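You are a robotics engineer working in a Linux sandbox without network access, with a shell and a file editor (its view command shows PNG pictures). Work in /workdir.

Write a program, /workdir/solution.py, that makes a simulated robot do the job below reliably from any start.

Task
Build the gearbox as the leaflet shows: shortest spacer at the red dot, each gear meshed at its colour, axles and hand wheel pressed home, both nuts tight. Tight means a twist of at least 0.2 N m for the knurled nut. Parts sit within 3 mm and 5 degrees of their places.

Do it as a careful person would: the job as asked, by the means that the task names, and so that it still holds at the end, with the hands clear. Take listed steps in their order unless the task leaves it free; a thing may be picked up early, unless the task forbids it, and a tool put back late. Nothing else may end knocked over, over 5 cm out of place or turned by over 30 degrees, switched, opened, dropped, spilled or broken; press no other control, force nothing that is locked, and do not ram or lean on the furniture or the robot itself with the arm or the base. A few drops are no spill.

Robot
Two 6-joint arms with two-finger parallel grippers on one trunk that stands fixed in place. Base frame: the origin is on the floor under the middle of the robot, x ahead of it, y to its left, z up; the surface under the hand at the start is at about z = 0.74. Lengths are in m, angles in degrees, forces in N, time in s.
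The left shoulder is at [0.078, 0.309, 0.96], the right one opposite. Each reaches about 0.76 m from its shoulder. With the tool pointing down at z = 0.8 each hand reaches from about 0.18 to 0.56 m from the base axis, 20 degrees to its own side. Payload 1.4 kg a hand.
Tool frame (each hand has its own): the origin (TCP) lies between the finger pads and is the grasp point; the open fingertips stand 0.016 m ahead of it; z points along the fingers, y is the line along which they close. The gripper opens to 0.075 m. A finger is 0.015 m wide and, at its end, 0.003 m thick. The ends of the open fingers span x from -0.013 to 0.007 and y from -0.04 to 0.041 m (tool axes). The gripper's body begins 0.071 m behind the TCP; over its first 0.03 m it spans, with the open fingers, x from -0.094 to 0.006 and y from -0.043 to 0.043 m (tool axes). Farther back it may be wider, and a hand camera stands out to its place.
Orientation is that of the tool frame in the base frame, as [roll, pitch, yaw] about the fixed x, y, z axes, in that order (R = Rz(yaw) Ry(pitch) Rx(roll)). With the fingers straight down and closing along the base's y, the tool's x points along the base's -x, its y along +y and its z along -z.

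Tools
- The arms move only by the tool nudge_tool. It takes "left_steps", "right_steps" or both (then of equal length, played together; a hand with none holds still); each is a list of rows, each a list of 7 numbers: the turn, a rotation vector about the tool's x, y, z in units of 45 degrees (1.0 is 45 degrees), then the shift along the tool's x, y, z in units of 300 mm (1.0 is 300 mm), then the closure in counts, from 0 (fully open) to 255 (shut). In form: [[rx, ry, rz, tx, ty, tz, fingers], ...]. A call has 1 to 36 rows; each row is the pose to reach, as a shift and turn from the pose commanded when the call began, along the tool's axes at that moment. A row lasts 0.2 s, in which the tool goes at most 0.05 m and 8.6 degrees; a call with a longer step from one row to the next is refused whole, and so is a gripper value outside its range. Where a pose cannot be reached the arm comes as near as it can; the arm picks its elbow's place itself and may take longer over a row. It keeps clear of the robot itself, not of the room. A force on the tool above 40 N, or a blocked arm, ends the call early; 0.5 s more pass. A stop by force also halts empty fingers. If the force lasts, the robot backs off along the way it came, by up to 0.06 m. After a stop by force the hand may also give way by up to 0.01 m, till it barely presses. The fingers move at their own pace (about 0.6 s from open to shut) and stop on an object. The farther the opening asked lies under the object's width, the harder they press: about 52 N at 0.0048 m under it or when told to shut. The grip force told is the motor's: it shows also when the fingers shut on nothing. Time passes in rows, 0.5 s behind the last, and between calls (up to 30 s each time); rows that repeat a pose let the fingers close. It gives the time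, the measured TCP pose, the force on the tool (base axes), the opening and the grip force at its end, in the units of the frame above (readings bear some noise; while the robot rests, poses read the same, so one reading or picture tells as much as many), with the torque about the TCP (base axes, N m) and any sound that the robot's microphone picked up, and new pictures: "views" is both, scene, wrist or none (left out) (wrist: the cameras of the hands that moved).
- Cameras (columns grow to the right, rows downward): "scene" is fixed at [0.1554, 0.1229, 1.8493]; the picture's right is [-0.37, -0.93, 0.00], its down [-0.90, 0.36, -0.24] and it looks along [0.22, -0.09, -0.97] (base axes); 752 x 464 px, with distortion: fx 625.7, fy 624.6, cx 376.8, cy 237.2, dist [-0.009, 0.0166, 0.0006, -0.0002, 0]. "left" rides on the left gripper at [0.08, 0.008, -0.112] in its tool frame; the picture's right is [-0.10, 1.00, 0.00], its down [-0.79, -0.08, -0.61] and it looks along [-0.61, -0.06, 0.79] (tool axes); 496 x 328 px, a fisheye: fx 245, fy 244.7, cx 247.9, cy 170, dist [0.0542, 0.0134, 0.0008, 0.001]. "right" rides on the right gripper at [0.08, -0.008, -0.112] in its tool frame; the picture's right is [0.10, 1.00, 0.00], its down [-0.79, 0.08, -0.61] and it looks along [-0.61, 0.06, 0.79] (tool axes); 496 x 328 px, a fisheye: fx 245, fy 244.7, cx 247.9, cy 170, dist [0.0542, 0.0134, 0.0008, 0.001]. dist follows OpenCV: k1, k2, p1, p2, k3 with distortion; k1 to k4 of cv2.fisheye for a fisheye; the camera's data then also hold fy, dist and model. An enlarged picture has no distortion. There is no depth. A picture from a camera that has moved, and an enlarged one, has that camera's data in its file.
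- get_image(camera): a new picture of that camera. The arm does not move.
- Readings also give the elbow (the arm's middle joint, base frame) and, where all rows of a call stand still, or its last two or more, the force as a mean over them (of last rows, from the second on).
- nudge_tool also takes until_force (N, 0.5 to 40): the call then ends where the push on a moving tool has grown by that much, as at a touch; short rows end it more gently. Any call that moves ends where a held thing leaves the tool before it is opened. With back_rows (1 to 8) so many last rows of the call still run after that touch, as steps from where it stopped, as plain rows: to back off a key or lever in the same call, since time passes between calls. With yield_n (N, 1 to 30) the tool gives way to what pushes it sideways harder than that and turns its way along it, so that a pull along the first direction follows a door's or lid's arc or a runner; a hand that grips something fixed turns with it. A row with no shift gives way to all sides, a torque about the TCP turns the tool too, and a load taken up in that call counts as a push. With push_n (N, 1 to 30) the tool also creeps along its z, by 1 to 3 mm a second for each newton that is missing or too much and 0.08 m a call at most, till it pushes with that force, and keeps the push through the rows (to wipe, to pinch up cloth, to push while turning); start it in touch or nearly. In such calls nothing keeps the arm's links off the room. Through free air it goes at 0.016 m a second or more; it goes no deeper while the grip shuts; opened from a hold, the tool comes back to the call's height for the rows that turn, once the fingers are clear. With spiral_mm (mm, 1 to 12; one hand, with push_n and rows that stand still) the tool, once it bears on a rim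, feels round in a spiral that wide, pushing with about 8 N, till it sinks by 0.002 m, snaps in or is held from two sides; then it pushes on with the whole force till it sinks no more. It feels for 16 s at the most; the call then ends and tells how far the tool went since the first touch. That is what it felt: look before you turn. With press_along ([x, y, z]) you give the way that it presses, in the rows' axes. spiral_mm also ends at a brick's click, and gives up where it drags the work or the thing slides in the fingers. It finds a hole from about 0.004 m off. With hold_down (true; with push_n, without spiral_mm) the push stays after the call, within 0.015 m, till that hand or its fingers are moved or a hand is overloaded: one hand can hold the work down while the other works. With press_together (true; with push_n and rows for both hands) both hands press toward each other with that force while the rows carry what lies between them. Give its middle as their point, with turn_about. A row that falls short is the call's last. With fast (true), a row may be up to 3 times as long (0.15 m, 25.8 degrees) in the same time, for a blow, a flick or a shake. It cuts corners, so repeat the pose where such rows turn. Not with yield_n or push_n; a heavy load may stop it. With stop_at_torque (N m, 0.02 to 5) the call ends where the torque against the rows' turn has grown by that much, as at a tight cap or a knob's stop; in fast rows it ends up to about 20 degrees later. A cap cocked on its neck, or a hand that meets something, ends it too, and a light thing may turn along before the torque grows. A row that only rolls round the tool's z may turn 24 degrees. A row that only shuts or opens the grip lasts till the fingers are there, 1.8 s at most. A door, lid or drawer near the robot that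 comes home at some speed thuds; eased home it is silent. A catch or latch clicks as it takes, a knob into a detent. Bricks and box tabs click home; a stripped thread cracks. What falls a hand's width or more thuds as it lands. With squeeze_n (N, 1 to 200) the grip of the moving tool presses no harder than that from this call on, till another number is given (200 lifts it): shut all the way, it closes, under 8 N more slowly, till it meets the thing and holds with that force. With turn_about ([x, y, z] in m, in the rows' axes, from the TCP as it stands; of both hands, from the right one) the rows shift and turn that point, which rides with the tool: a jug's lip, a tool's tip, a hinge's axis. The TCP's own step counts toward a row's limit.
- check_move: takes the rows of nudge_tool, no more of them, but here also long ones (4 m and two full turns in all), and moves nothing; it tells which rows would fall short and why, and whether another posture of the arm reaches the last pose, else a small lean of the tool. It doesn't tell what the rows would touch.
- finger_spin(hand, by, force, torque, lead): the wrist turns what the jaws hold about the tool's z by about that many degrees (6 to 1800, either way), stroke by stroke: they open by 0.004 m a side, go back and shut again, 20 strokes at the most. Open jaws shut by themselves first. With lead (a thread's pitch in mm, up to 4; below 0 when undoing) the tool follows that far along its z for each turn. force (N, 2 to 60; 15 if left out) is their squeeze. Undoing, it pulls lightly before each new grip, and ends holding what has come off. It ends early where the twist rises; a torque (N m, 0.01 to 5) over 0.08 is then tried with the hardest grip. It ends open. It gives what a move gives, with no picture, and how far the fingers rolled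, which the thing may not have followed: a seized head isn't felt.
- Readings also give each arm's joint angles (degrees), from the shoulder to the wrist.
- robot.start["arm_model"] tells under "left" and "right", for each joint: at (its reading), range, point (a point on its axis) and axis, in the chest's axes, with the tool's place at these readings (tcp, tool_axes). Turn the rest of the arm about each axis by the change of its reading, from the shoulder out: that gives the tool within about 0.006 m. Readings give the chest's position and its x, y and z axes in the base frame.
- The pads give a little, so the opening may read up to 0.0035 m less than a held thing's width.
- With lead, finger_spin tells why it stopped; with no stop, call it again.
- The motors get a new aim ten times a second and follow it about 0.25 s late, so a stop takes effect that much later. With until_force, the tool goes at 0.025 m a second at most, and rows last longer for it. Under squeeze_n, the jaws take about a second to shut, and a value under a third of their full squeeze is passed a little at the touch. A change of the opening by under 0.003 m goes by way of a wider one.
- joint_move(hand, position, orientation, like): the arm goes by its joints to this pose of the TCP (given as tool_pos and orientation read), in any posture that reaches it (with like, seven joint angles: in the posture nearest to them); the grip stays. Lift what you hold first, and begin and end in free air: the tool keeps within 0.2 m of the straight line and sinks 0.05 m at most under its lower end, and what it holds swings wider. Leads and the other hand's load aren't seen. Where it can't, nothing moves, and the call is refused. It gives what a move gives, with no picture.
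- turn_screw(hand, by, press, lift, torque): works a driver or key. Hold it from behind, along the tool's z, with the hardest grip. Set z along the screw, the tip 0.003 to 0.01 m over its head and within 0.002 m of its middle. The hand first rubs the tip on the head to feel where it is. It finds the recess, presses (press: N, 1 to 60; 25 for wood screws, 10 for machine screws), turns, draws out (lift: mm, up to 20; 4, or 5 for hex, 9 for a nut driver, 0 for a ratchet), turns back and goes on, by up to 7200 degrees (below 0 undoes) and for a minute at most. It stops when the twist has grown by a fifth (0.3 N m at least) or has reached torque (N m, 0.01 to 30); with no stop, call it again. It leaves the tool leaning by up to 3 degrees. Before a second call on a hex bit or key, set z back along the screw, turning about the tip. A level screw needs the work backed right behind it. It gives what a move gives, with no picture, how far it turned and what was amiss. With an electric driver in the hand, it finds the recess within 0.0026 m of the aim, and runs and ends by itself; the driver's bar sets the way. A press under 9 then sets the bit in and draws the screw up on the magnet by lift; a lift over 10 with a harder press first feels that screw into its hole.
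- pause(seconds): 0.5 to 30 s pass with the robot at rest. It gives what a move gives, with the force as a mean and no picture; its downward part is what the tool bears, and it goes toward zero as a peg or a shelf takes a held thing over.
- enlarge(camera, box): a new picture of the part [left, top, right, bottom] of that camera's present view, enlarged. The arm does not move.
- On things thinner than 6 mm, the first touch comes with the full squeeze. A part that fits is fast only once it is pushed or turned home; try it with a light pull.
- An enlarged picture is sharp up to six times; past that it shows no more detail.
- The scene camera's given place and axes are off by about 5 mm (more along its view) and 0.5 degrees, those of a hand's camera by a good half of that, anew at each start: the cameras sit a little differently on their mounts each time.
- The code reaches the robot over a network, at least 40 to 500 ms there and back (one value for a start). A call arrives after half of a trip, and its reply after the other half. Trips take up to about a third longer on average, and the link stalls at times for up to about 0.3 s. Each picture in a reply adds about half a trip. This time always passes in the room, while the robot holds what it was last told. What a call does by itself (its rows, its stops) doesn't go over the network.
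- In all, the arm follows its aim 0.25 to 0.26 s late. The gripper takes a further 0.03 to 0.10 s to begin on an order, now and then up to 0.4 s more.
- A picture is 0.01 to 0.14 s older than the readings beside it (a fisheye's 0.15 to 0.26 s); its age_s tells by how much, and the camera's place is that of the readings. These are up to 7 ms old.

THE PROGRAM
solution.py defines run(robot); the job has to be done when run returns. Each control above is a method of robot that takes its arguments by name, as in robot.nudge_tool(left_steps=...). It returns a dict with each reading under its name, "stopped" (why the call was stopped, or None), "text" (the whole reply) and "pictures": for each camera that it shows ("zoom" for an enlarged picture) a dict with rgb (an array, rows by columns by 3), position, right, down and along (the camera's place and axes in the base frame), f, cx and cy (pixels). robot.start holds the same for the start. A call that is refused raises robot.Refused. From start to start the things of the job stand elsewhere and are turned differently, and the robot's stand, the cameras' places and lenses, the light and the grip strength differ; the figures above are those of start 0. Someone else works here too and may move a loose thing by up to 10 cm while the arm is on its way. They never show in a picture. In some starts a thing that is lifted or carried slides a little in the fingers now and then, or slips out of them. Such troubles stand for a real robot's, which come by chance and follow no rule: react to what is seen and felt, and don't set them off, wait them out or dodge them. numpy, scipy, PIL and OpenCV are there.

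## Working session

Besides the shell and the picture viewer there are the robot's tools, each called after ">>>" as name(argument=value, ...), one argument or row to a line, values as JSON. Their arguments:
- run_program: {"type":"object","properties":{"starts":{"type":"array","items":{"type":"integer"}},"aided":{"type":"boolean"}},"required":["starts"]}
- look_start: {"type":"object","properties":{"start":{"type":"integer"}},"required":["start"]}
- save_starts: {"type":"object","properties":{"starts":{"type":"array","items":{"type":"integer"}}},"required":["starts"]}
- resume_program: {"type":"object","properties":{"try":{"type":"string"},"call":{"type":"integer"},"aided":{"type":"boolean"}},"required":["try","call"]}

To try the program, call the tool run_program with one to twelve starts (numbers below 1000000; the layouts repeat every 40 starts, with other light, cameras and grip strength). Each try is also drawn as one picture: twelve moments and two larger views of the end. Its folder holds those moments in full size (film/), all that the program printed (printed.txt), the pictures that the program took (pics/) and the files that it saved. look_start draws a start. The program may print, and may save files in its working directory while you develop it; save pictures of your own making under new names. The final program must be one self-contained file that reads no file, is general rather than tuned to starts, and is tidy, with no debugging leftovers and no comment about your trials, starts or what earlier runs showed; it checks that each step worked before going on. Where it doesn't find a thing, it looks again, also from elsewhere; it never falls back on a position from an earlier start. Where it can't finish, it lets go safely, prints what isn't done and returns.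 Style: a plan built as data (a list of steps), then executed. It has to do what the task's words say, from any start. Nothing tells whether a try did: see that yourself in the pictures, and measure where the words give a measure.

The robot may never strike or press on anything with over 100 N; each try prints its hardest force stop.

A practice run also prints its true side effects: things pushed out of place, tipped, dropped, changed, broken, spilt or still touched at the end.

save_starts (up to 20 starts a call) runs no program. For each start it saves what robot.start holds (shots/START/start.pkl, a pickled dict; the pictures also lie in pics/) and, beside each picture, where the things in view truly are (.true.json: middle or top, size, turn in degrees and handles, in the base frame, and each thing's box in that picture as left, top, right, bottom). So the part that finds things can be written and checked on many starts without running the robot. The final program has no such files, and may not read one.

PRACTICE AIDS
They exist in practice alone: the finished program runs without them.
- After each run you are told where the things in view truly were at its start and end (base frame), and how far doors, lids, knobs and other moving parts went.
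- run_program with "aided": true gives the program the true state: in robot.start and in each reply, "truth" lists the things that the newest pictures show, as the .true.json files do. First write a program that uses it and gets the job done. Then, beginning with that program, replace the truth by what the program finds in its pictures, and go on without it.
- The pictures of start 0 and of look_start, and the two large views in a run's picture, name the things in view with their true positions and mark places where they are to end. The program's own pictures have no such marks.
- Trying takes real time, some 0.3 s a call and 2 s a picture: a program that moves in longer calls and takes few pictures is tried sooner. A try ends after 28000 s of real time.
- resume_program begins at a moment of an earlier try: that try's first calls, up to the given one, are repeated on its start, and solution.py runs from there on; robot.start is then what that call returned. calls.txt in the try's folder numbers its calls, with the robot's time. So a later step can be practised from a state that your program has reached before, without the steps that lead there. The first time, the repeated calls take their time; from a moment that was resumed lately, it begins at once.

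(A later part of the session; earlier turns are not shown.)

```bash
cd /workdir; cat src/30_vision.py src/40_shapes.py src/45_parts.py
```

```text
# ---------------------------------------------------------------- pictures

# Hue, its half width (degrees) and the least saturation of each paint, with white made neutral.
PAINTS = {"red": (0, 11, 0.5), "orange": (21, 10, 0.6), "brass": (40, 11, 0.58),
          "yellow": (50, 10, 0.6), "green": (125, 30, 0.3), "teal": (183, 17, 0.35),
          "blue": (221, 19, 0.4), "purple": (275, 30, 0.3), "wood": (40, 10, 0.2)}


def camera_pose(data):
    axes = np.array([data["right"], data["down"], data["along"]], float).T
    return pose(1000 * np.array(data["position"]), rot(rotvec(axes)))


def lens_pixels(lens, points):
    """Pixels of points given in the camera's frame."""
    if lens.get("model") == "fisheye":
        off = np.hypot(points[..., 0], points[..., 1]) + 1e-9
        angle = np.arctan2(off, points[..., 2])
        scale = angle * np.polyval(np.r_[lens["dist"][::-1], 1], angle ** 2) / off
    else:
        scale = 1 / np.maximum(points[..., 2], 1e-3)
    return points[..., :2] * scale[..., None] * (lens["f"], lens.get("fy", lens["f"])) \
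        + (lens["cx"], lens["cy"])


def sample(image, pixels):
    """Values of an image at an (n, m, 2) array of pixels."""
    return cv2.remap(image, np.clip(pixels, -9, 9999).astype(np.float32), None, cv2.INTER_LINEAR,
                     borderMode=cv2.BORDER_REPLICATE)


def ramp(values, low, high):
    return np.clip((values - low) / (high - low), 0, 1)


def paint_key(rgb, paint):
    """An image that is about one higher on things of this paint than beside them."""
    rgb = rgb.astype(np.float32)
    if paint == "white":
        return 3 * np.log(rgb.min(2) + 10)
    if paint == "black":
        return -1.1 * np.log(rgb.max(2) + 8)
    hue, saturation, value = cv2.split(cv2.cvtColor(rgb, cv2.COLOR_RGB2HSV))
    if paint == "grey":
        return ramp(saturation, 0.3, 0.2)
    middle, half, least = PAINTS[paint]
    return ramp(np.abs(wrap(hue - middle, 360)), half + 2, half - 2) \
        * ramp(saturation, least - 0.06, least + 0.06) * ramp(value, 12, 24)


def hidden(eye, points, solids, beyond=-0.8):
    """Which points lie behind any of these (pose, solid) pairs."""
    result = np.zeros(len(points), bool)
    for at, solid in solids:
        back = inv(at)
        result |= solid.blocks(carry(back, eye), carry(back, points), beyond)
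    return result


class Picture:
    """A hand camera's picture, with the pose from which it was taken."""

    def __init__(self, data, hand):
        self.lens, self.hand, self.read, self.width = data, hand, hand.read, hand.width
        self.size = np.array(data["rgb"].shape[1::-1])
        self.place()

    @property
    @functools.lru_cache(maxsize=6)
    def rgb(self):
        return cv2.GaussianBlur(self.lens["rgb"].astype(np.float32), (0, 0), 0.7)

    def place(self):
        self.tool = true_tool(self.read, self.hand.foot, self.hand.error)
        self.camera = self.tool @ self.hand.mount
        self.eye = self.camera[:3, 3]

    def pixels(self, points):
        return lens_pixels(self.lens, carry(inv(self.camera), points))

    def pixel_size(self, point):
        return norm(point - self.eye) / self.lens["f"]

    def shows(self, points, solids=()):
        pixels = self.pixels(points)
        inside = ((pixels > 2) & (pixels < self.size - 3)).all(-1)
        return inside & ~hidden(self.eye, points, hand_solids(self.tool, self.width) + list(solids))

    @functools.lru_cache(maxsize=10)
    def key(self, paint):
        return paint_key(self.rgb / self.hand.white, paint)

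    def open_view(self):
        """A mask of the pixels that its own hand does not hide."""
        mask = np.ones(self.rgb.shape[:2], np.uint8)
        for at, solid in hand_solids(self.tool, self.width):
            corners = carry(at, solid.corners)
            between = (corners[:, None] + corners).reshape(-1, 3) / 2
            cv2.fillConvexPoly(mask, cv2.convexHull(self.pixels(between).astype(np.int32)), 0)
        return cv2.erode(mask, np.ones((7, 7)), borderValue=0)


# Points of edges, the way each edge runs, the way out of the thing, and whether it is its outline.
Edges = namedtuple("Edges", "points along outward outline")
Fit = namedtuple("Fit", "pose support information")


def best_fit(fits):
    return max(fits, key=lambda found: found.support)


def joined(pieces):
    return Edges(*(np.concatenate(column) for column in zip(*pieces)))


def chosen(edges, mask):
    return Edges(*(column[mask] for column in edges))


def line_edges(start, end, outward, step=2.0, outline=True):
    start, end = np.asarray(start, float), np.asarray(end, float)
    count = max(1, int(round(norm(end - start) / step)))
    points = start + (np.arange(count)[:, None] + 0.5) / count * (end - start)
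    return Edges(points, np.tile(unit(end - start), (count, 1)),
                 np.tile(unit(np.asarray(outward, float)), (count, 1)), np.full(count, outline))


def ring_edges(middle, radius, hole=False, outline=True, arc=(0, 2 * np.pi)):
    count = max(3, int((14 + 2 * radius) * (arc[1] - arc[0]) / (2 * np.pi)))
    out = radial(arc[0] + (np.arange(count) + 0.5) / count * (arc[1] - arc[0]))
    return Edges(middle + radius * out, np.cross(UP, out), -out if hole else out,
                 np.full(count, outline))


def plate_edges(length, width, corner, height, step=4.0):
    pieces, x, y = [], length / 2, width / 2
    for quarter, (i, j) in enumerate(((1, 1), (-1, 1), (-1, -1), (1, -1))):
        pieces.append(ring_edges((i * (x - corner), j * (y - corner), height), corner,
                                 arc=(quarter * np.pi / 2, (quarter + 1) * np.pi / 2)))
    for s in (-1, 1):
        pieces.append(line_edges((corner - x, s * y, height), (x - corner, s * y, height),
                                 (0, s, 0), step))
        pieces.append(line_edges((s * x, corner - y, height), (s * x, y - corner, height),
                                 (s, 0, 0), step))
    return joined(pieces)


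def edges_in_view(picture, shape, at, solids):
    """The shape's edges that the picture shows, their pixels, and their outward normals there."""
    edges = shape.edges(carry(inv(at), picture.eye))
    edges = chosen(edges, picture.shows(carry(at, edges.points), solids))
    pixels, ahead, outside = (picture.pixels(carry(at, edges.points + 0.05 * way))
                              for way in (0, edges.along, edges.outward))
    normals = unit((ahead - pixels)[:, ::-1] * (1, -1))
    normals *= np.where(((outside - pixels) * normals).sum(1) < 0, -1, 1)[:, None]
    return edges, pixels, normals


def edge_weights(normals):
    """Weights by which the ends of a long thing count nearly as much as its sides."""
    weights = np.exp(8 * (normals @ normals.T - 1)).sum(1) ** -0.8
    return weights / weights.mean()


def contrast(picture, paint, pixels, across):
    """How much each of the pixels looks like the outline of a thing of this paint, up to 1."""
    if paint != "steel":
        key = picture.key(paint)
        return np.clip(sample(key, pixels - across) - sample(key, pixels + across), -1, 1)
    inner, outer, before, after = (np.log(sample(picture.rgb, pixels + side * way) + 10)
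                                   for way in (across, across[:, ::-1] * (1, -1))
                                   for side in (-1, 1))
    return np.tanh(3 * norm(inner - outer)) - 0.7 * np.tanh(3 * norm(before - after))


def outline_scores(picture, shape, at, shifts, slack, solids=()):
    """How well the outline shows (up to 1) with the shape shifted by each of `shifts`, and how
    many of its points are in view. An edge counts if it lies within `slack` of its place."""
    edges, _, normals = edges_in_view(picture, shape, at, solids)
    keep = np.flatnonzero(edges.outline)
    if len(keep) < 6:
        return np.zeros(len(shifts)), 0
    some = keep[np.linspace(0, len(keep) - 1, min(len(keep), 90)).astype(int)]
    points, weights = carry(at, edges.points[some]), edge_weights(normals[some]) / len(some)
    across = max(1.3, slack / picture.pixel_size(at[:3, 3])) * normals[some]
    scores = [contrast(picture, shape.paint, picture.pixels(points + batch), across) @ weights
              for batch in np.array_split(shifts[:, None], 1 + len(shifts) // 500)]
    return np.concatenate(scores), len(keep)


def shift_scores(pictures, shape, at, shifts, slack, solids=()):
    total = []
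    for cue in shape.cues:
        scores, counts = zip(*(outline_scores(p, cue, at, shifts, slack, solids) for p in pictures))
        if sum(counts):
            total.append(np.average(scores, 0, counts))
    return np.mean(total, 0) if total else np.zeros(len(shifts))


def best_shift(pictures, shape, at, shifts, slack, solids=()):
    """The shifted pose whose outline shows best over all pictures, and its score."""
    scores = shift_scores(pictures, shape, at, shifts, slack, solids)
    return pose(shifts[scores.argmax()]) @ at, scores.max()


def find_edges(picture, shape, edges, pixels, normals, reach):
    """How far out along its normal each edge is seen (pixels), and whether it is seen at all."""
    steps = span(reach + 1.5, 0.5)
    places = pixels[:, None] + steps[:, None] * normals[:, None]
    colours = sample(picture.rgb, places)
    change = norm(colours[:, 4:] - colours[:, :-4])
    strength = change / (colours[:, 2:-2].max(2) + 25)
    if shape.paint != "steel":
        key = sample(picture.key(shape.paint), places[:, :-4] - 1.5 * normals[:, None]) \
            - sample(picture.key(shape.paint), places[:, 4:] + 1.5 * normals[:, None])
        strength *= np.where(edges.outline[:, None], ramp(key, 0, 0.3), 1)
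    peak = (change[:, 1:-1] >= change[:, :-2]) & (change[:, 1:-1] > change[:, 2:])
    merit = peak * np.tanh(strength[:, 1:-1] / 0.25) * (1 - 0.4 * (steps[3:-3] / reach) ** 2)
    row, best = np.arange(len(pixels)), merit.argmax(1) + 1
    before, here, after = (change[row, best + i] for i in (-1, 0, 1))
    between = np.clip(0.5 * (before - after) / np.minimum(before - 2 * here + after, -1e-6), -1, 1)
    return steps[2:-2][best] + 0.5 * between, peak[row, best - 1] & (strength[row, best] > 0.07)


def fit(pictures, shape, at, spread, reaches, solids=(), start=None, trust=1.0):
    """Fits the shape's pose to its edges, beginning at `start`. `spread` says how far from `at` it
    may lie, along and about its own axes, and `reaches` how far edges are sought in each round.
    The support is the share of the edges in view that were found."""
    size = 6 + 2 * len(pictures)
    weak = np.r_[spread, [0.3 if len(pictures) > 1 else 1e-4] * (size - 6)]
    prior = np.diag(1 / np.maximum(weak, 1e-6) ** 2)
    state = np.zeros(size)
    if start is not None:
        state[:6] = untwist(inv(at) @ start)
    for reach in reaches:
        now, columns, total = at @ twist(state[:6]), [], 0
        for i, picture in enumerate(pictures):
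            edges, pixels, normals = edges_in_view(picture, shape, now, solids)
            if len(pixels) < 4:
                continue
            grain, own = picture.pixel_size(now[:3, 3]), slice(6 + 2 * i, 8 + 2 * i)
            width = max(2.0, reach / grain)
            miss, seen = find_edges(picture, shape, edges, pixels + state[own] / grain, normals, width)
            row = np.zeros((len(pixels), size))
            row[:, own] = normals / grain
            for j, nudge in enumerate(1e-4 * np.eye(6)):
                moved = picture.pixels(carry(at @ twist(state[:6] + nudge), edges.points))
                row[:, j] = ((moved - pixels) * normals).sum(1) / 1e-4
            columns.append((row[seen], miss[seen], np.full(seen.sum(), width / 4),
                            edge_weights(normals)[seen]))
            total += len(pixels)
        if total < 10:
            return Fit(at, 0.0, np.zeros((6, 6)))
        rows, misses, grains, shares = (np.concatenate(column) for column in zip(*columns))
        change = np.zeros(size)
        for soft in (4, 2, 1.5, 1, 1, 1):
            weights = trust / ((soft * grains) ** 2 + (misses - rows @ change) ** 2)
            information = rows.T @ (weights[:, None] * rows)
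            change = np.linalg.solve(information + prior, rows.T @ (weights * misses) - prior @ state)
        state += change
    support = shares[np.abs(misses - rows @ change) < 2 * grains].sum() / total
    return Fit(at @ twist(state[:6]), support, information[:6, :6])


# ---------------------------------------------------------------- shapes

class Shape:
    """A rigid thing: its paint, its convex pieces, and the edges that it shows to an eye."""

    def __init__(self, paint, solids, edges=None):
        self.paint, self.solids, self.fixed_edges = paint, solids, edges
        self.corners = np.vstack([solid.corners for solid in solids])
        self.height = self.corners[:, 2].max()
        self.middle = self.height / 2 * UP
        self.is_long = self.height > 0.8 * np.ptp(self.corners[:, 0])
        self.cues = [self]              # the outlines by which it is sought

    def all_edges(self, eye):
        return self.fixed_edges

    def edges(self, eye):
        edges = self.all_edges(eye)
        own = [(np.eye(4), solid) for solid in self.solids]
        return chosen(edges, ~hidden(eye, edges.points + 0.1 * edges.outward, own))


class Round(Shape):
    """A stack of drums (radius, foot, top) on one axis, with circles (radius, height) on top."""

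    def __init__(self, paint, drums, circles=(), chamfer=0.0):
        self.drums = [(radius, foot + chamfer, top - chamfer) for radius, foot, top in drums]
        super().__init__(paint, [Solid(np.vstack([drum(*d).corners, drum(r - chamfer, *z).corners]))
                                 for d, (r, *z) in zip(self.drums, drums)])
        self.circles, self.radius = circles, max(d[0] for d in drums)

    def all_edges(self, eye):
        pieces = [ring_edges(height * UP, radius, outline=False) for radius, height in self.circles]
        facing = np.arctan2(eye[1], eye[0])
        for radius, foot, top in self.drums:
            half = np.arccos(min(1.0, radius / np.hypot(eye[0], eye[1])))
            near, far = (facing - half, facing + half), (facing + half, facing - half + 2 * np.pi)
            for level, open_face in ((top, eye[2] > top), (foot, eye[2] < foot)):
                if open_face:
                    pieces.append(ring_edges(level * UP, radius, arc=far))
                if half > 0:
                    pieces.append(ring_edges(level * UP, radius, outline=not open_face, arc=near))
            for out in radial(near) if half > 0 else ():
                pieces.append(line_edges(radius * out + foot * UP, radius * out + top * UP, out))
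        edges = joined(pieces)
        own = [(np.eye(4), solid) for solid in self.solids]
        backed = hidden(eye, edges.points + 0.6 * edges.outward, own, beyond=200)
        return edges._replace(outline=edges.outline & ~backed)


class Rod(Round):
    """A rod or tube with chamfered ends. It is sought by its cap as much as by its sides, and by
    their contrast rather than by a colour."""

    def __init__(self, radius, length, chamfer, *bore):
        circles = [(each, length) for each in (radius - chamfer, *bore)]
        super().__init__("steel", [(radius, 0, length)], circles, chamfer)
        self.cues = [self, Shape("steel", self.solids, joined(
            [ring_edges(z * UP, r) for r, z in circles + [(radius, length - chamfer)]]))]


def spacer(length):
    return Round("black", [(7, 0, length)], [(6.5, length), (4.9, length)], 0.5)


Teeth = namedtuple("Teeth", "count root top")
WHEEL_TEETH = Teeth(28, 25.4, 8.0)
PINION_TEETH = Teeth(12, 9.4, 22.0)
TOOTH = 4.2                     # a tooth's length


def tooth_edges(teeth):
    """The rim of a toothed wheel's upper face; one tooth points along x."""
    pieces, pitch, half = [], 2 * np.pi / teeth.count, 1.3 / teeth.root
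    for angle in pitch * np.arange(teeth.count):
        pieces.append(ring_edges(teeth.top * UP, teeth.root, outline=False,
                                 arc=(angle + half, angle + pitch - half)))
    return joined(pieces)


class Gear(Shape):
    """A toothed wheel that carries a pinion or a plain hub."""

    def __init__(self, paint, hub=None):
        self.teeth = [WHEEL_TEETH] if hub else [WHEEL_TEETH, PINION_TEETH]
        self.hub = hub
        rims = [tooth_edges(teeth) for teeth in self.teeth]
        if not hub:
            rims.append(ring_edges(PINION_TEETH.top * UP, 4.3, hole=True, outline=False))

        def drums(tooth):
            return [(WHEEL_TEETH.root + tooth, 0, WHEEL_TEETH.top),
                    (hub.radius, WHEEL_TEETH.top, hub.height) if hub else
                    (PINION_TEETH.root + tooth, WHEEL_TEETH.top, PINION_TEETH.top)]
        super().__init__(paint, [drum(*d) for d in drums(TOOTH)], joined(rims))
        self.cues = [Round(paint, drums(0.7 * TOOTH))]
        self.radius = WHEEL_TEETH.root + TOOTH

    def all_edges(self, eye):
        if not self.hub:
            return self.fixed_edges
        edges = joined([self.fixed_edges, self.hub.all_edges(eye)])
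        return edges._replace(outline=edges.outline & False)

    def phased(self, picture, at, solids=()):
        """The pose turned about its axis so that the teeth lie as the picture shows them."""
        turns, colours = np.arange(0, 90, 0.25) * DEG, np.log(picture.rgb + 10)
        merit = np.zeros(len(turns))
        solids = list(solids) + [(at, solid) for solid in self.solids]
        angles = np.arange(0, 360, 1.0) * DEG
        for teeth in self.teeth:
            face, ring = (carry(at, (teeth.root + out) * radial(angles) + (teeth.top + 0.05) * UP)
                          for out in (-1.5, 1.6))
            seen = picture.shows(ring, solids) & picture.shows(face, solids)
            if seen.sum() < 40:
                continue
            face, ring = sample(colours, picture.pixels(np.array([face[seen], ring[seen]])))
            flat = np.exp(-norm(face - ring) / 0.25)
            wave = ((flat - flat.mean()) * np.exp(1j * teeth.count * angles[seen])).mean()
            merit += (wave * np.exp(-1j * teeth.count * turns)).real
        return at @ upright(0, 0, 0, wrap(turns[merit.argmax()], np.pi / 2))


class Plate(Shape):
    """The base plate. A side that shows as a narrow band gives its edge `depth` under the top."""

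    def __init__(self, depth):
        self.depth, self.rim = depth, plate_edges(250, 80, 12.3, 0)
        self.marks = joined([ring_edges((x, y, 0), radius, hole=True)
                             for y, radius in ((-31, 5.95), (0, 4)) for x in AXLE_X])
        solids = [block((-123, 123), (-38, 38), (-PLATE, -0.1))]
        solids += [drum(3, 0, STUD_TOP, x) for x in STUD_X]
        super().__init__("white", solids, joined([self.rim, self.marks]))

    def all_edges(self, eye):
        facing = (unit(eye - self.rim.points) * self.rim.outward).sum(1, keepdims=True)
        lowered = self.rim.points - self.depth * UP * ((facing > 0) & (facing < 0.3))
        return joined([self.rim._replace(points=lowered), self.marks])


def finger_edges(width):
    pieces = []
    for side in (-1, 1):
        def at(x, thick, z):
            return x, side * (width / 2 + thick), z
        pieces += [line_edges(at(5.7, 3.0, 12), at(5.7, 7.9, -14.5), (0, side, 0)),
                   line_edges(at(5.7, 7.9, -14.5), at(5.7, 18.7, -40), (0, side, 0)),
                   line_edges(at(-6.9, 0, 12), at(-19.4, 0, -1.5), (0, -side, 0)),
                   line_edges(at(-19.4, 0.05, -1.5), at(-47.4, 2.05, -32), (0, -side, 0)),
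                   line_edges(at(5.7, 0.4, 13.7), at(5.7, 2.2, 13.7), UP, 0.4)]
    return joined(pieces)


BASE = Plate(0)
BASE_LOOKS = (BASE, Plate(16.2))        # which of the two stands out depends on the light
BASE_RIM = Shape("white", BASE.solids[:1], BASE.rim)
AXLE = Rod(4, 88, 1.5)
HUB = Round("orange", [(9, 7.5, 34)], [(8.5, 34), (4.8, 34)], 0.5)
HUB_ROD = Rod(9, 26.5, 0.5, 4.8)
PILLAR = Round("yellow", [(10, 0, 62)], [(9.5, 62), (3.9, 62)], 0.5)
NUT = Round("brass", [(12.7, 3, 13), (8, 0, 3.4)], [(12.5, 13), (3.9, 13)], 0.3)
HAND_WHEEL = Round("purple", [(21.55, 0, 15.5)])
BRIDGE_HOLES = joined([ring_edges((x, 0, 6), radius, hole=True, outline=False)
                       for x, radius in zip(STUD_X + AXLE_X, (3.8, 3.8, 4.8, 4.8, 4.8, 10))])
BRIDGE = Shape("teal", [block((-117, 117), (-16.8, 16.8), (0, 5.9))],
               joined([plate_edges(236, 34, 5, 6), BRIDGE_HOLES]))
BRIDGE.cues.append(Shape("steel", BRIDGE.solids, BRIDGE_HOLES._replace(outline=~BRIDGE_HOLES.outline)))
SOCKETS = grid((81,), (-87.5, -32.5, 22.5, 77.5), (TRAY - TABLE,))
TRAY_RIM = Shape("grey", [block((-125, 125), (-125, 125), (0, TRAY - TABLE))]
                 + [block(*sides[::order], (0, 9)) for order in (-1, 1) for sides in
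                    (((-125, -120), (-125, 125)), ((120, 125), (-125, 125)))],
                 plate_edges(250, 250, 10, 6, 8))
AXLE_RACK = [block((x - 7, x + 7), (y - 7, y + 7), (0, 26)) for x, y, _ in SOCKETS] \
    + [block((6, 12), (y - 3, y + 3), (0, 12)) for _, y, _ in SOCKETS] \
    + [block(xs, (y - 5, y + 5), (0, top)) for y in (-35, 25)
       for xs, top in (((-97, -51), 15.5), ((-97, -92), 21), ((-56, -51), 21))]
GEAR_RACK = [block((82, 88), (y - 3, y + 3), (0, 18)) for y in (-85, -20)]
LEAFLET = Shape("grey", [block((0.4 * z, 180), (-212, 212), (0, z + 20)) for z in range(0, 280, 20)],
                joined([line_edges((0, -210, 2), (0, 210, 2), (-1, 0, 0), 8)]
                       + [line_edges((0, y, 2), (40, y, 102), (0, y, 0), 5) for y in (-212, 212)]))


# ---------------------------------------------------------------- the parts and the plan

# A kind of part: how many there are, its width in the fingers, and how far above its foot the
# fingertips end when they hold it.
Kind = namedtuple("Kind", "shape count width tips")
KINDS = {
    "axle": Kind(AXLE, 4, 8, 60),
    "12 mm spacer": Kind(spacer(12), 1, 14, 3),
    "24 mm spacer": Kind(spacer(24), 1, 14, 11),
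    "36 mm spacer": Kind(spacer(36), 1, 14, 20),
    "48 mm spacer": Kind(spacer(48), 1, 14, 30),
    "red gear": Kind(Gear("red"), 1, 26.3, 10),
    "blue gear": Kind(Gear("blue"), 1, 26.3, 10),
    "green gear": Kind(Gear("green"), 1, 26.3, 10),
    "orange gear": Kind(Gear("orange", hub=HUB), 1, 18, 16),
    "pillar": Kind(PILLAR, 2, 20, 38),
    "bridge": Kind(BRIDGE, 1, 34, -7),
    "nut": Kind(NUT, 2, 26, 3),
    "hand wheel": Kind(HAND_WHEEL, 1, 44, 3),
}


class Part:
    def __init__(self, name, at):
        self.name, self.kind, self.shape = name, KINDS[name], KINDS[name].shape
        self.pose = at                  # where it was last seen
        self.rest = at                  # where it last stood loose
        self.seat = None                # once it is mounted, its pose on the base plate


# A step: the part, its place along the plate, the heights of its foot over the plate where it
# first meets what it goes onto and where it ends, and how it is brought home.
Step = namedtuple("Step", "part x entry level action")
PLAN = [Step("axle", x, 0, AXLE_TOP - AXLE.height, "press") for x in AXLE_X] + [
    Step("12 mm spacer", AXLE_X[0], AXLE_TOP, 0, "slide"),
    Step("24 mm spacer", AXLE_X[1], AXLE_TOP, 0, "slide"),
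    Step("36 mm spacer", AXLE_X[2], AXLE_TOP, 0, "slide"),
    Step("48 mm spacer", AXLE_X[3], AXLE_TOP, 0, "slide"),
    Step("red gear", AXLE_X[0], AXLE_TOP, 12, "slide"),
    Step("blue gear", AXLE_X[1], AXLE_TOP, 24, "mesh"),
    Step("green gear", AXLE_X[2], AXLE_TOP, 36, "mesh"),
    Step("orange gear", AXLE_X[3], AXLE_TOP, 48, "mesh"),
    Step("pillar", STUD_X[0], STUD_TOP, 0, "slide"),
    Step("pillar", STUD_X[1], STUD_TOP, 0, "slide"),
    Step("bridge", 0, STUD_TOP, 62, "slide"),
    Step("nut", STUD_X[0], STUD_TOP, 68, "screw"),
    Step("nut", STUD_X[1], STUD_TOP, 68, "screw"),
    Step("hand wheel", AXLE_X[3], HUB_TOP, 72, "press"),
]
```

```bash
cd /workdir; cat src/50_calib.py src/60_bench.py src/65_search.py
```

```text
# ---------------------------------------------------------------- calibration

# `miss` tells by how many of its own spreads a measurement lies off what a state would give.
Measurement = namedtuple("Measurement", "hand miss")


class Calibration:
    """What is known of both arms' errors and of the base plate's place (x, y, yaw)."""

    def __init__(self, hands):
        size = len(ERROR_MEAN)
        self.slots = {hand: np.arange(i * size, (i + 1) * size) for i, hand in enumerate(hands)}
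        self.mean = np.r_[ERROR_MEAN, ERROR_MEAN, 0, 0, 0]
        self.prior = np.diag(np.r_[ERROR_SPREAD, ERROR_SPREAD, 1e3, 1e3, 10] ** -2)
        self.state = self.mean.copy()
        self.measurements = []

    @staticmethod
    def base_pose(state):
        return upright(state[-3], state[-2], TABLE + PLATE, state[-1])

    @property
    def base(self):
        return self.base_pose(self.state)

    def count(self, hand):
        return sum(each.hand is hand for each in self.measurements)

    def saw_base(self, picture, found):
        hand, read, seen = picture.hand, picture.read, inv(picture.camera) @ found.pose
        play = carry_spread(inv(found.pose) @ raised(picture.tool, 100),
                            np.diag([0.2] * 3 + [0.06 * DEG] * 3) ** 2)
        noise = 2 * np.linalg.inv(found.information + 1e-6 * np.eye(6)) + play
        scale = np.linalg.inv(np.linalg.cholesky(noise))

        def miss(state):
            error = state[self.slots[hand]]
            camera = true_tool(read, hand.foot, error) @ hand.read_mount @ twist(error[MOUNT_ERROR])
            return scale @ untwist(inv(self.base_pose(state)) @ camera @ seen)
        if not self.measurements:
            self.state[-3:] = self.mean[-3:] = *found.pose[:2, 3], yaw_of(found.pose)
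        self.measurements.append(Measurement(hand, miss))
        self.solve()

    def saw_fingers(self, picture, found):
        hand, seen = picture.hand, inv(picture.camera) @ found.pose
        noise = 4 * np.linalg.inv(found.information + 1e-6 * np.eye(6)) \
            + np.diag([0.15, 0.05, 0.2] + [0.2 * DEG] * 3) ** 2
        scale = np.linalg.inv(np.linalg.cholesky(noise))
        self.measurements.append(Measurement(hand, lambda state: scale @ untwist(
            hand.read_mount @ twist(state[self.slots[hand]][MOUNT_ERROR]) @ seen)))
        self.solve()

    def solve(self):
        for _ in range(2):
            information, pull = self.prior.copy(), self.prior @ (self.mean - self.state)
            for hand, miss in self.measurements:
                slots, now = np.r_[self.slots[hand], -3, -2, -1], miss(self.state)
                rows = np.array([miss(self.state + nudge) - now
                                 for nudge in 1e-6 * np.eye(len(self.state))[slots]]) / 1e-6
                information[np.ix_(slots, slots)] += rows @ rows.T
                pull[slots] -= rows @ now
            self.state = self.state + np.linalg.solve(information, pull)
        for hand, slots in self.slots.items():
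            hand.error = self.state[slots]

    def weed(self):
        """Drops the measurements that do not agree with the others."""
        while self.measurements:
            worst = max(self.measurements, key=lambda each: norm(each.miss(self.state)))
            if norm(worst.miss(self.state)) < 9:
                break
            self.measurements.remove(worst)
            self.solve()


# ---------------------------------------------------------------- getting to know the bench

BASE_CORNERS = grid((-128, 128), (-43, 43), (0,))
BASE_FACE = grid(span(128, 16), span(43, 21.5), (0,))
CALIBRATION_VIEWS = 10


def swing(hand, tool, **options):
    """Goes to a pose with all joints turning evenly."""
    return hand.move(*joint_path(hand, hand.tool, tool), step=40, **options)


def joint_path(hand, start, end):
    first, last = (inverse(hand.reading_for(tool), hand.foot) for tool in (start, end))
    count = 1 + int(max(np.abs(last - first).max() / (5 * DEG), norm(end[:3, 3] - start[:3, 3]) / 25))
    return [true_tool(forward(first + (last - first) * (i + 1) / count, hand.foot), hand.foot,
                      hand.error) for i in range(count)]


def post(hand, bearing, out, height, yaw=0.0, lean=0.0):
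    """A pose told from the arm's foot, with angles in degrees, counted toward its own side."""
    bearing, yaw = hand.side * bearing * DEG, hand.side * yaw * DEG
    place = np.r_[(hand.foot + out * radial(bearing))[:2], height]
    return pose(place, tool_turn(bearing + yaw, lean * DEG))


def home(hand):
    return post(hand, 35, 230, 990, -35)


def base_candidates(picture, near, reach, yaws, heights=(0,)):
    """Poses of the base plate whose outline shows best, the best first."""
    found, shifts = [], grid(span(reach, 8), span(reach, 8), heights)
    for yaw in yaws:
        found.append(best_shift([picture], BASE_RIM, upright(*near, TABLE + PLATE, yaw), shifts, 7))
    return [at for at, _ in sorted(found, key=lambda f: -f[1])[:4]]


def dot_contrast(picture, base):
    key = picture.key("white")
    plain, dotted = (sample(key, picture.pixels(carry(base, grid(AXLE_X, (y,), (0,))))[None])
                     for y in (31, -31))
    return np.median(plain - dotted)


def fit_base(picture, base, loose, solids=()):
    """Fits the plate in all six ways; it is expected within `loose` mm."""
    reaches = [r for r in (9, 9, 6, 4, 2.5) if r <= loose] + [1.5, 0.8, 0.5]
    return fit([picture], BASE, base, [2 * loose] * 3 + [loose * DEG] * 3, reaches, solids)


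def search_base(picture, near, reach):
    best = None
    for guess in base_candidates(picture, near, reach, np.arange(0, 180, 4) * DEG, (-25, 0, 25)):
        for flip in (0, np.pi):
            found = fit_base(picture, guess @ upright(0, 0, 0, flip), 10)
            if found.support > 0.55 and dot_contrast(picture, found.pose) > 0.7 \
                    and (best is None or found.support > best.support):
                best = found
    return best


def first_sight(hand, calibration):
    """Finds the base plate while the arm's errors are still unknown."""
    for bearing, out, yaw, lean in ((-35, 270, 0, 18), (-45, 300, -10, 25), (-25, 330, -20, 15),
                                    (-50, 280, 15, 10)):
        swing(hand, post(hand, bearing, out, 1030, yaw, lean), opening=FULL_OPEN)
        found = search_base(hand.look(), (450, 50), 240)
        if found is None:
            continue
        picture = hand.look(carry(found.pose, BASE_CORNERS))
        found = fit_base(picture, found.pose, 6)
        if found.support > 0.6:
            white = sample(picture.rgb, picture.pixels(
                carry(found.pose, grid(span(90, 10), (-15, 15, 25), (0,))))[None])[0]
            hand.white = np.median(white / white.mean(1, keepdims=True), 0)
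            calibration.saw_base(picture, found)
            return
    raise Trouble("the base plate is not to be seen")


def calibration_poses(hand, base, count=16):
    """Poses that show the base plate, as unlike in their joint angles as may be."""
    random, tools, angles = np.random.default_rng(0), [], []
    corners = carry(base, BASE_CORNERS)
    for _ in range(4000):
        x, y, z, yaw, lean, roll = random.uniform((-200, -60, 905, -105, -12, -14),
                                                  (20, 260, 980, 105, 35, 14))
        place = np.array([base[0, 3] + x, base[1, 3] + hand.side * y, z])
        tool = pose(place, tool_turn(hand.bearing(place) + yaw * DEG, lean * DEG)
                    @ rot((roll * DEG, 0, 0)))
        pixels = lens_pixels(hand.lens, carry(inv(tool @ hand.mount), corners))
        in_view = (pixels > (30, 15)).all() and (pixels < (465, 190)).all()
        if in_view and place[0] > 260 and hand.room(tool) > 8 * DEG:
            tools.append(tool)
            angles.append(hand.angles_for(tool) * (1.5, 1, 1, 1.5, 2, 0.8))
    gaps, taken = np.full(len(tools), np.inf), [np.argmin(norm(angles - hand.angles_for(hand.tool)))]
    while len(taken) < count:
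        gaps = np.minimum(gaps, norm(angles - angles[taken[-1]]))
        taken.append(np.argmax(gaps))
    return [tools[i] for i in taken]


def calibrate(hand, calibration):
    """Learns the arm's errors from views of the base plate and of its own fingertips."""
    first_sight(hand, calibration)
    pictures = []
    for tool in calibration_poses(hand, calibration.base):
        swing(hand, tool)
        wide, base = hand.look(), calibration.base
        pictures.append(wide)
        guess = base_candidates(wide, base[:2, 3], 40, yaw_of(base) + span(8, 2) * DEG)[0]
        found = fit_base(wide, guess, 10)
        picture = hand.look(carry(found.pose, BASE_CORNERS))
        found = fit_base(picture, found.pose, 4)
        if found.support > 0.6:
            calibration.saw_base(picture, found)
        if calibration.count(hand) == CALIBRATION_VIEWS:
            calibration.weed()
        if calibration.count(hand) == CALIBRATION_VIEWS:
            break
    if calibration.count(hand) < CALIBRATION_VIEWS / 2:
        raise Trouble(f"the {hand.name} arm cannot be calibrated")
    return pictures


def measure_fingers(hand, calibration):
    picture = hand.look(carry(hand.tool, grid((0,), (-48, 48), (-40, 20))))
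    shape = Shape("black", [block((0, 1), (0, 1), (-201, -200))], finger_edges(picture.width))
    picture.width = 1000
    guess, _ = best_shift([picture], shape, picture.tool, grid(*[span(9, 1.5)] * 3), 1.2)
    found = fit([picture], shape, guess, [3] * 3 + [0.4 * DEG] * 3, (2, 1.2, 0.6, 0.5))
    if found.support > 0.75:
        calibration.saw_fingers(picture, found)
    return found.support > 0.75


SURVEY = ((-30, 230, 0), (-30, 400, 15), (-5, 410, 20), (25, 400, 15), (35, 250, 0), (0, 240, 0),
          (0, 330, 8))


def survey(hand, aside=0):
    """Pictures of the bench from high up. The camera is turned `aside` by so many degrees."""
    for bearing, out, lean in SURVEY:
        swing(hand, post(hand, bearing - aside / 3, out, 970, aside, lean))
        yield hand.look()
    swing(hand, home(hand))


# ---------------------------------------------------------------- finding things

LEAST_SCORE = {"purple": 0.3, "yellow": 0.35, "orange": 0.35, "green": 0.35, "blue": 0.35,
               "red": 0.35, "teal": 0.3, "brass": 0.4, "black": 0.6, "steel": 0.22}
MAP_STEP = 2.5
MAP_X, MAP_Y = np.arange(150, 850, MAP_STEP), np.arange(-650, 720, MAP_STEP)


def map_pixels(points):
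    return (points[:, 1::-1] - (MAP_Y[0], MAP_X[0])) / MAP_STEP


def bench_map(pictures, height):
    """The bench from above: at each place the middle colour of the seven nearest views."""
    masks, strips = [picture.open_view() for picture in pictures], []
    for xs in np.array_split(MAP_X, 14):
        places = grid(xs, MAP_Y, (height,)).reshape(len(xs), -1, 3)
        colours, distances = [], []
        for picture, mask in zip(pictures, masks):
            pixels = picture.pixels(places)
            colours.append(sample(picture.rgb, pixels) / picture.hand.white.astype(np.float32))
            distances.append(np.where(sample(mask, pixels), norm(places - picture.eye), np.inf))
        nearest = np.argsort(distances, 0)[:7]
        seen = np.isfinite(np.take_along_axis(np.array(distances), nearest, 0))[..., None]
        colours = np.take_along_axis(np.array(colours), nearest[..., None], 0)
        middle = np.maximum(seen.sum(0, keepdims=True) - 1, 0) // 2
        strips.append(np.take_along_axis(np.sort(np.where(seen, colours, 255), 0), middle, 0)[0])
    return np.concatenate(strips)


def map_blobs(colours, shape, count):
    """Places of the map that look most like a thing of this shape's paint and size."""
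    key = paint_key(colours, shape.paint)
    size = np.ptp(shape.corners[:, 1]) / MAP_STEP
    level = cv2.GaussianBlur(key, (0, 0), size / 4) - cv2.GaussianBlur(key, (0, 0), size)
    peaks = np.argwhere(level == cv2.dilate(level, np.ones((int(size), int(size)))))
    peaks = peaks[np.argsort(-level[tuple(peaks.T)])[:count]]
    return np.c_[MAP_X[peaks[:, 0]], MAP_Y[peaks[:, 1]]]


def map_match(colours, shape, yaws, count):
    """The poses on the bench at which the shape's outline shows best in the map."""
    key, edges = paint_key(colours, shape.paint), shape.fixed_edges
    edges, key = chosen(edges, edges.outline & (edges.points[:, 2] < 50)), cv2.GaussianBlur(key, (0, 0), 2)
    scores, turns, found = np.zeros(key.shape), np.zeros(key.shape), []
    for yaw in yaws:
        kernel = np.zeros((201, 201), np.float32)
        for side in (-1, 1):
            points = (edges.points + 7 * side * edges.outward) @ rot(yaw * UP).T
            np.add.at(kernel, tuple(np.round(points[:, :2].T / MAP_STEP).astype(int) + 100), -side)
        score = cv2.filter2D(key, -1, kernel)
        scores, turns = np.maximum(scores, score), np.where(score > scores, yaw, turns)
    for _ in range(count):
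        i, j = np.unravel_index(scores.argmax(), scores.shape)
        found.append(upright(MAP_X[i], MAP_Y[j], TABLE, turns[i, j]))
        scores[max(0, i - 90):i + 90, max(0, j - 90):j + 90] = -1
    return found


def nearest_views(pictures, points, solids=(), count=6):
    showing = [p for p in pictures if p.shows(points, solids).mean() > 0.7]
    return sorted(showing, key=lambda p: norm(p.eye - points.mean(0)))[:count]


class Bench:
    """Where everything stands."""

    def __init__(self, base):
        self.base = base
        self.trays, self.fixtures, self.parts = [], [], []

    def move_base(self, to):
        self.base = to
        for part in self.parts:
            if part.seat is not None:
                part.pose = to @ part.seat

    def seat(self, part, seat):
        part.seat, part.pose = seat, self.base @ seat

    def mounted(self, step):
        return next((part for part in self.parts if part.name == step.part and part.seat is not None
                     and abs(part.seat[0, 3] - step.x) < 5), None)

    def solids(self, *without):
        solids = self.fixtures + [(self.base, solid) for solid in BASE.solids if solid not in without]
        for part in self.parts:
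            if part not in without:
                solids += [(part.pose, solid) for solid in part.shape.solids]
        return solids

    def standing(self, place, yaw=0.0):
        """The pose of a thing that stands at this place, on a tray or on the bench top."""
        on_tray = any(np.abs(carry(inv(tray), (*place[:2], TABLE))).max() < 122 for tray in self.trays)
        return upright(*place[:2], TRAY if on_tray else TABLE, yaw)

    def covered(self, at, *without):
        """Whether another part stands at this place."""
        others = [(part.pose, solid) for part in self.parts if part not in without
                  for solid in part.shape.solids]
        return hidden(at[:3, 3] + 500 * UP, at[None, :3, 3], others)[0]

    def sighting(self, pictures, shape, at, reach):
        """The pose near this one at which the pictures show the shape best, and its score."""
        solids = self.solids()
        views = nearest_views(pictures, carry(at, shape.corners[::5] * (1, 1, 0) + shape.height * UP),
                              solids)
        if not views:
            return at, 0.0
        at, _ = best_shift(views, shape, at, square(reach, 3), 3.5, solids)
        return best_shift(views, shape, at, square(3, 1), 2.5, solids)

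    def free_spots(self, part):
        """Poses on the bare bench top, clear of everything; those near the base plate first."""
        relief, spots = Relief(self.solids(part)), []
        room = MAP_STEP * cv2.distanceTransform(self.bare.astype(np.uint8), cv2.DIST_L2, 3)
        for i, j in 12 * np.argwhere(room[::12, ::12] > part.shape.radius + 22):
            spot = upright(MAP_X[i], MAP_Y[j], TABLE)
            ring = carry(spot, (part.shape.radius + 10) * radial(np.arange(12) / 2) + 13 * UP)
            if relief.margin(ring) == MARGINS[-1]:
                spots.append(spot)
        handy = 0.7 * self.base[:3, 3] + 0.3 * part.pose[:3, 3] - (80, 0, 0)
        return sorted(spots, key=lambda spot: norm(spot[:3, 3] - handy))

    def find_base(self, pictures):
        """Finds the base plate anew, with what is mounted on it."""
        last = upright(*self.base[:2, 3], TABLE + PLATE, yaw_of(self.base))
        unknown = BASE.solids + [part for part in self.parts if part.seat is None]

        def fit_near(at, reach):
            self.move_base(at)
            views = nearest_views(pictures, carry(at, BASE_FACE))
            at, _ = best_shift(views, BASE, at, square(reach, 6), 6, self.solids(*unknown))
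            self.move_base(at)
            return fit(views, BASE, at, (9, 9, 0, 0, 0, 0.1), (9, 6, 4, 2.5, 1.5), self.solids(*unknown))
        found = fit_near(last, 0)
        if found.support < 0.75:
            found = best_fit([found] + [fit_near(last @ upright(0, 0, 0, yaw), 120)
                                        for yaw in span(40, 4) * DEG])
        self.move_base(found.pose if found.support > 0.55 else last)

    def find_fixtures(self, pictures, colours):
        self.bare = cv2.medianBlur(paint_key(colours, "wood").astype(np.float32), 5) > 0.5
        self.trays = [fit(sorted(pictures, key=lambda p: norm(p.eye - at[:3, 3]))[:10], TRAY_RIM, at,
                          (9, 9, 0, 0, 0, 0.1), (6, 4, 3)).pose
                      for at in map_match(colours, TRAY_RIM, span(20, 2) * DEG, 2)]
        leaflet, = map_match(colours, LEAFLET, span(30, 2) * DEG, 1)
        self.fixtures = [(leaflet, solid) for solid in LEAFLET.solids]
        self.trays.sort(key=lambda at: -at[1, 3])
        for tray, rack in zip(self.trays, (AXLE_RACK, GEAR_RACK)):
            self.fixtures += [(tray, solid) for solid in TRAY_RIM.solids + rack]

    def guesses(self, pictures, colours, shape, count):
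        if shape is AXLE:
            return [pose(place) for place in carry(self.trays[0], SOCKETS)]
        if shape is BRIDGE:
            colours = bench_map(pictures, TABLE + 22)
            at, = map_match(colours, shape, span(90, 2) * DEG, 1)
            hole = square(8, 2) + (AXLE_X[3], 0, 0)
            return [min((at @ upright(0, 0, 16, flip) for flip in (0, np.pi)), key=lambda at: sample(
                paint_key(colours, shape.paint), map_pixels(carry(at, hole))[None]).mean())]
        return [self.standing(place) for place in map_blobs(colours, shape, 3 * count + 4)]

    def take_stock(self, pictures, held):
        """Finds all parts anew that are neither mounted nor held."""
        colours = bench_map(pictures, TRAY + 3)
        self.find_fixtures(pictures, colours)
        self.parts = [part for part in self.parts if part.seat is not None or part in held]
        for paint, least in LEAST_SCORE.items():
            names = [name for name, kind in KINDS.items() if kind.shape.paint == paint
                     for _ in range(kind.count - sum(part.name == name for part in self.parts))]
            if not names:
                continue
            found = [{name: self.sighting(pictures, KINDS[name].shape, at, 15) for name in set(names)}
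                     for at in self.guesses(pictures, colours, KINDS[names[0]].shape, len(names))]
            distinct, taken = [], []
            for options in sorted(found, key=lambda options: -max(score for _, score in options.values())):
                at, _ = max(options.values(), key=lambda option: option[1])
                if all(norm(at[:2, 3] - other[:2, 3]) > 13 for other in taken) and not self.covered(at):
                    taken.append(at)
                    distinct.append(options)
            scores = np.reshape([options[name][1] for options in distinct for name in names], (-1, len(names)))
            for i, j in zip(*linear_sum_assignment(scores, maximize=True)):
                if scores[i, j] > least:
                    self.parts.append(Part(names[j], distinct[i][names[j]][0]))
```

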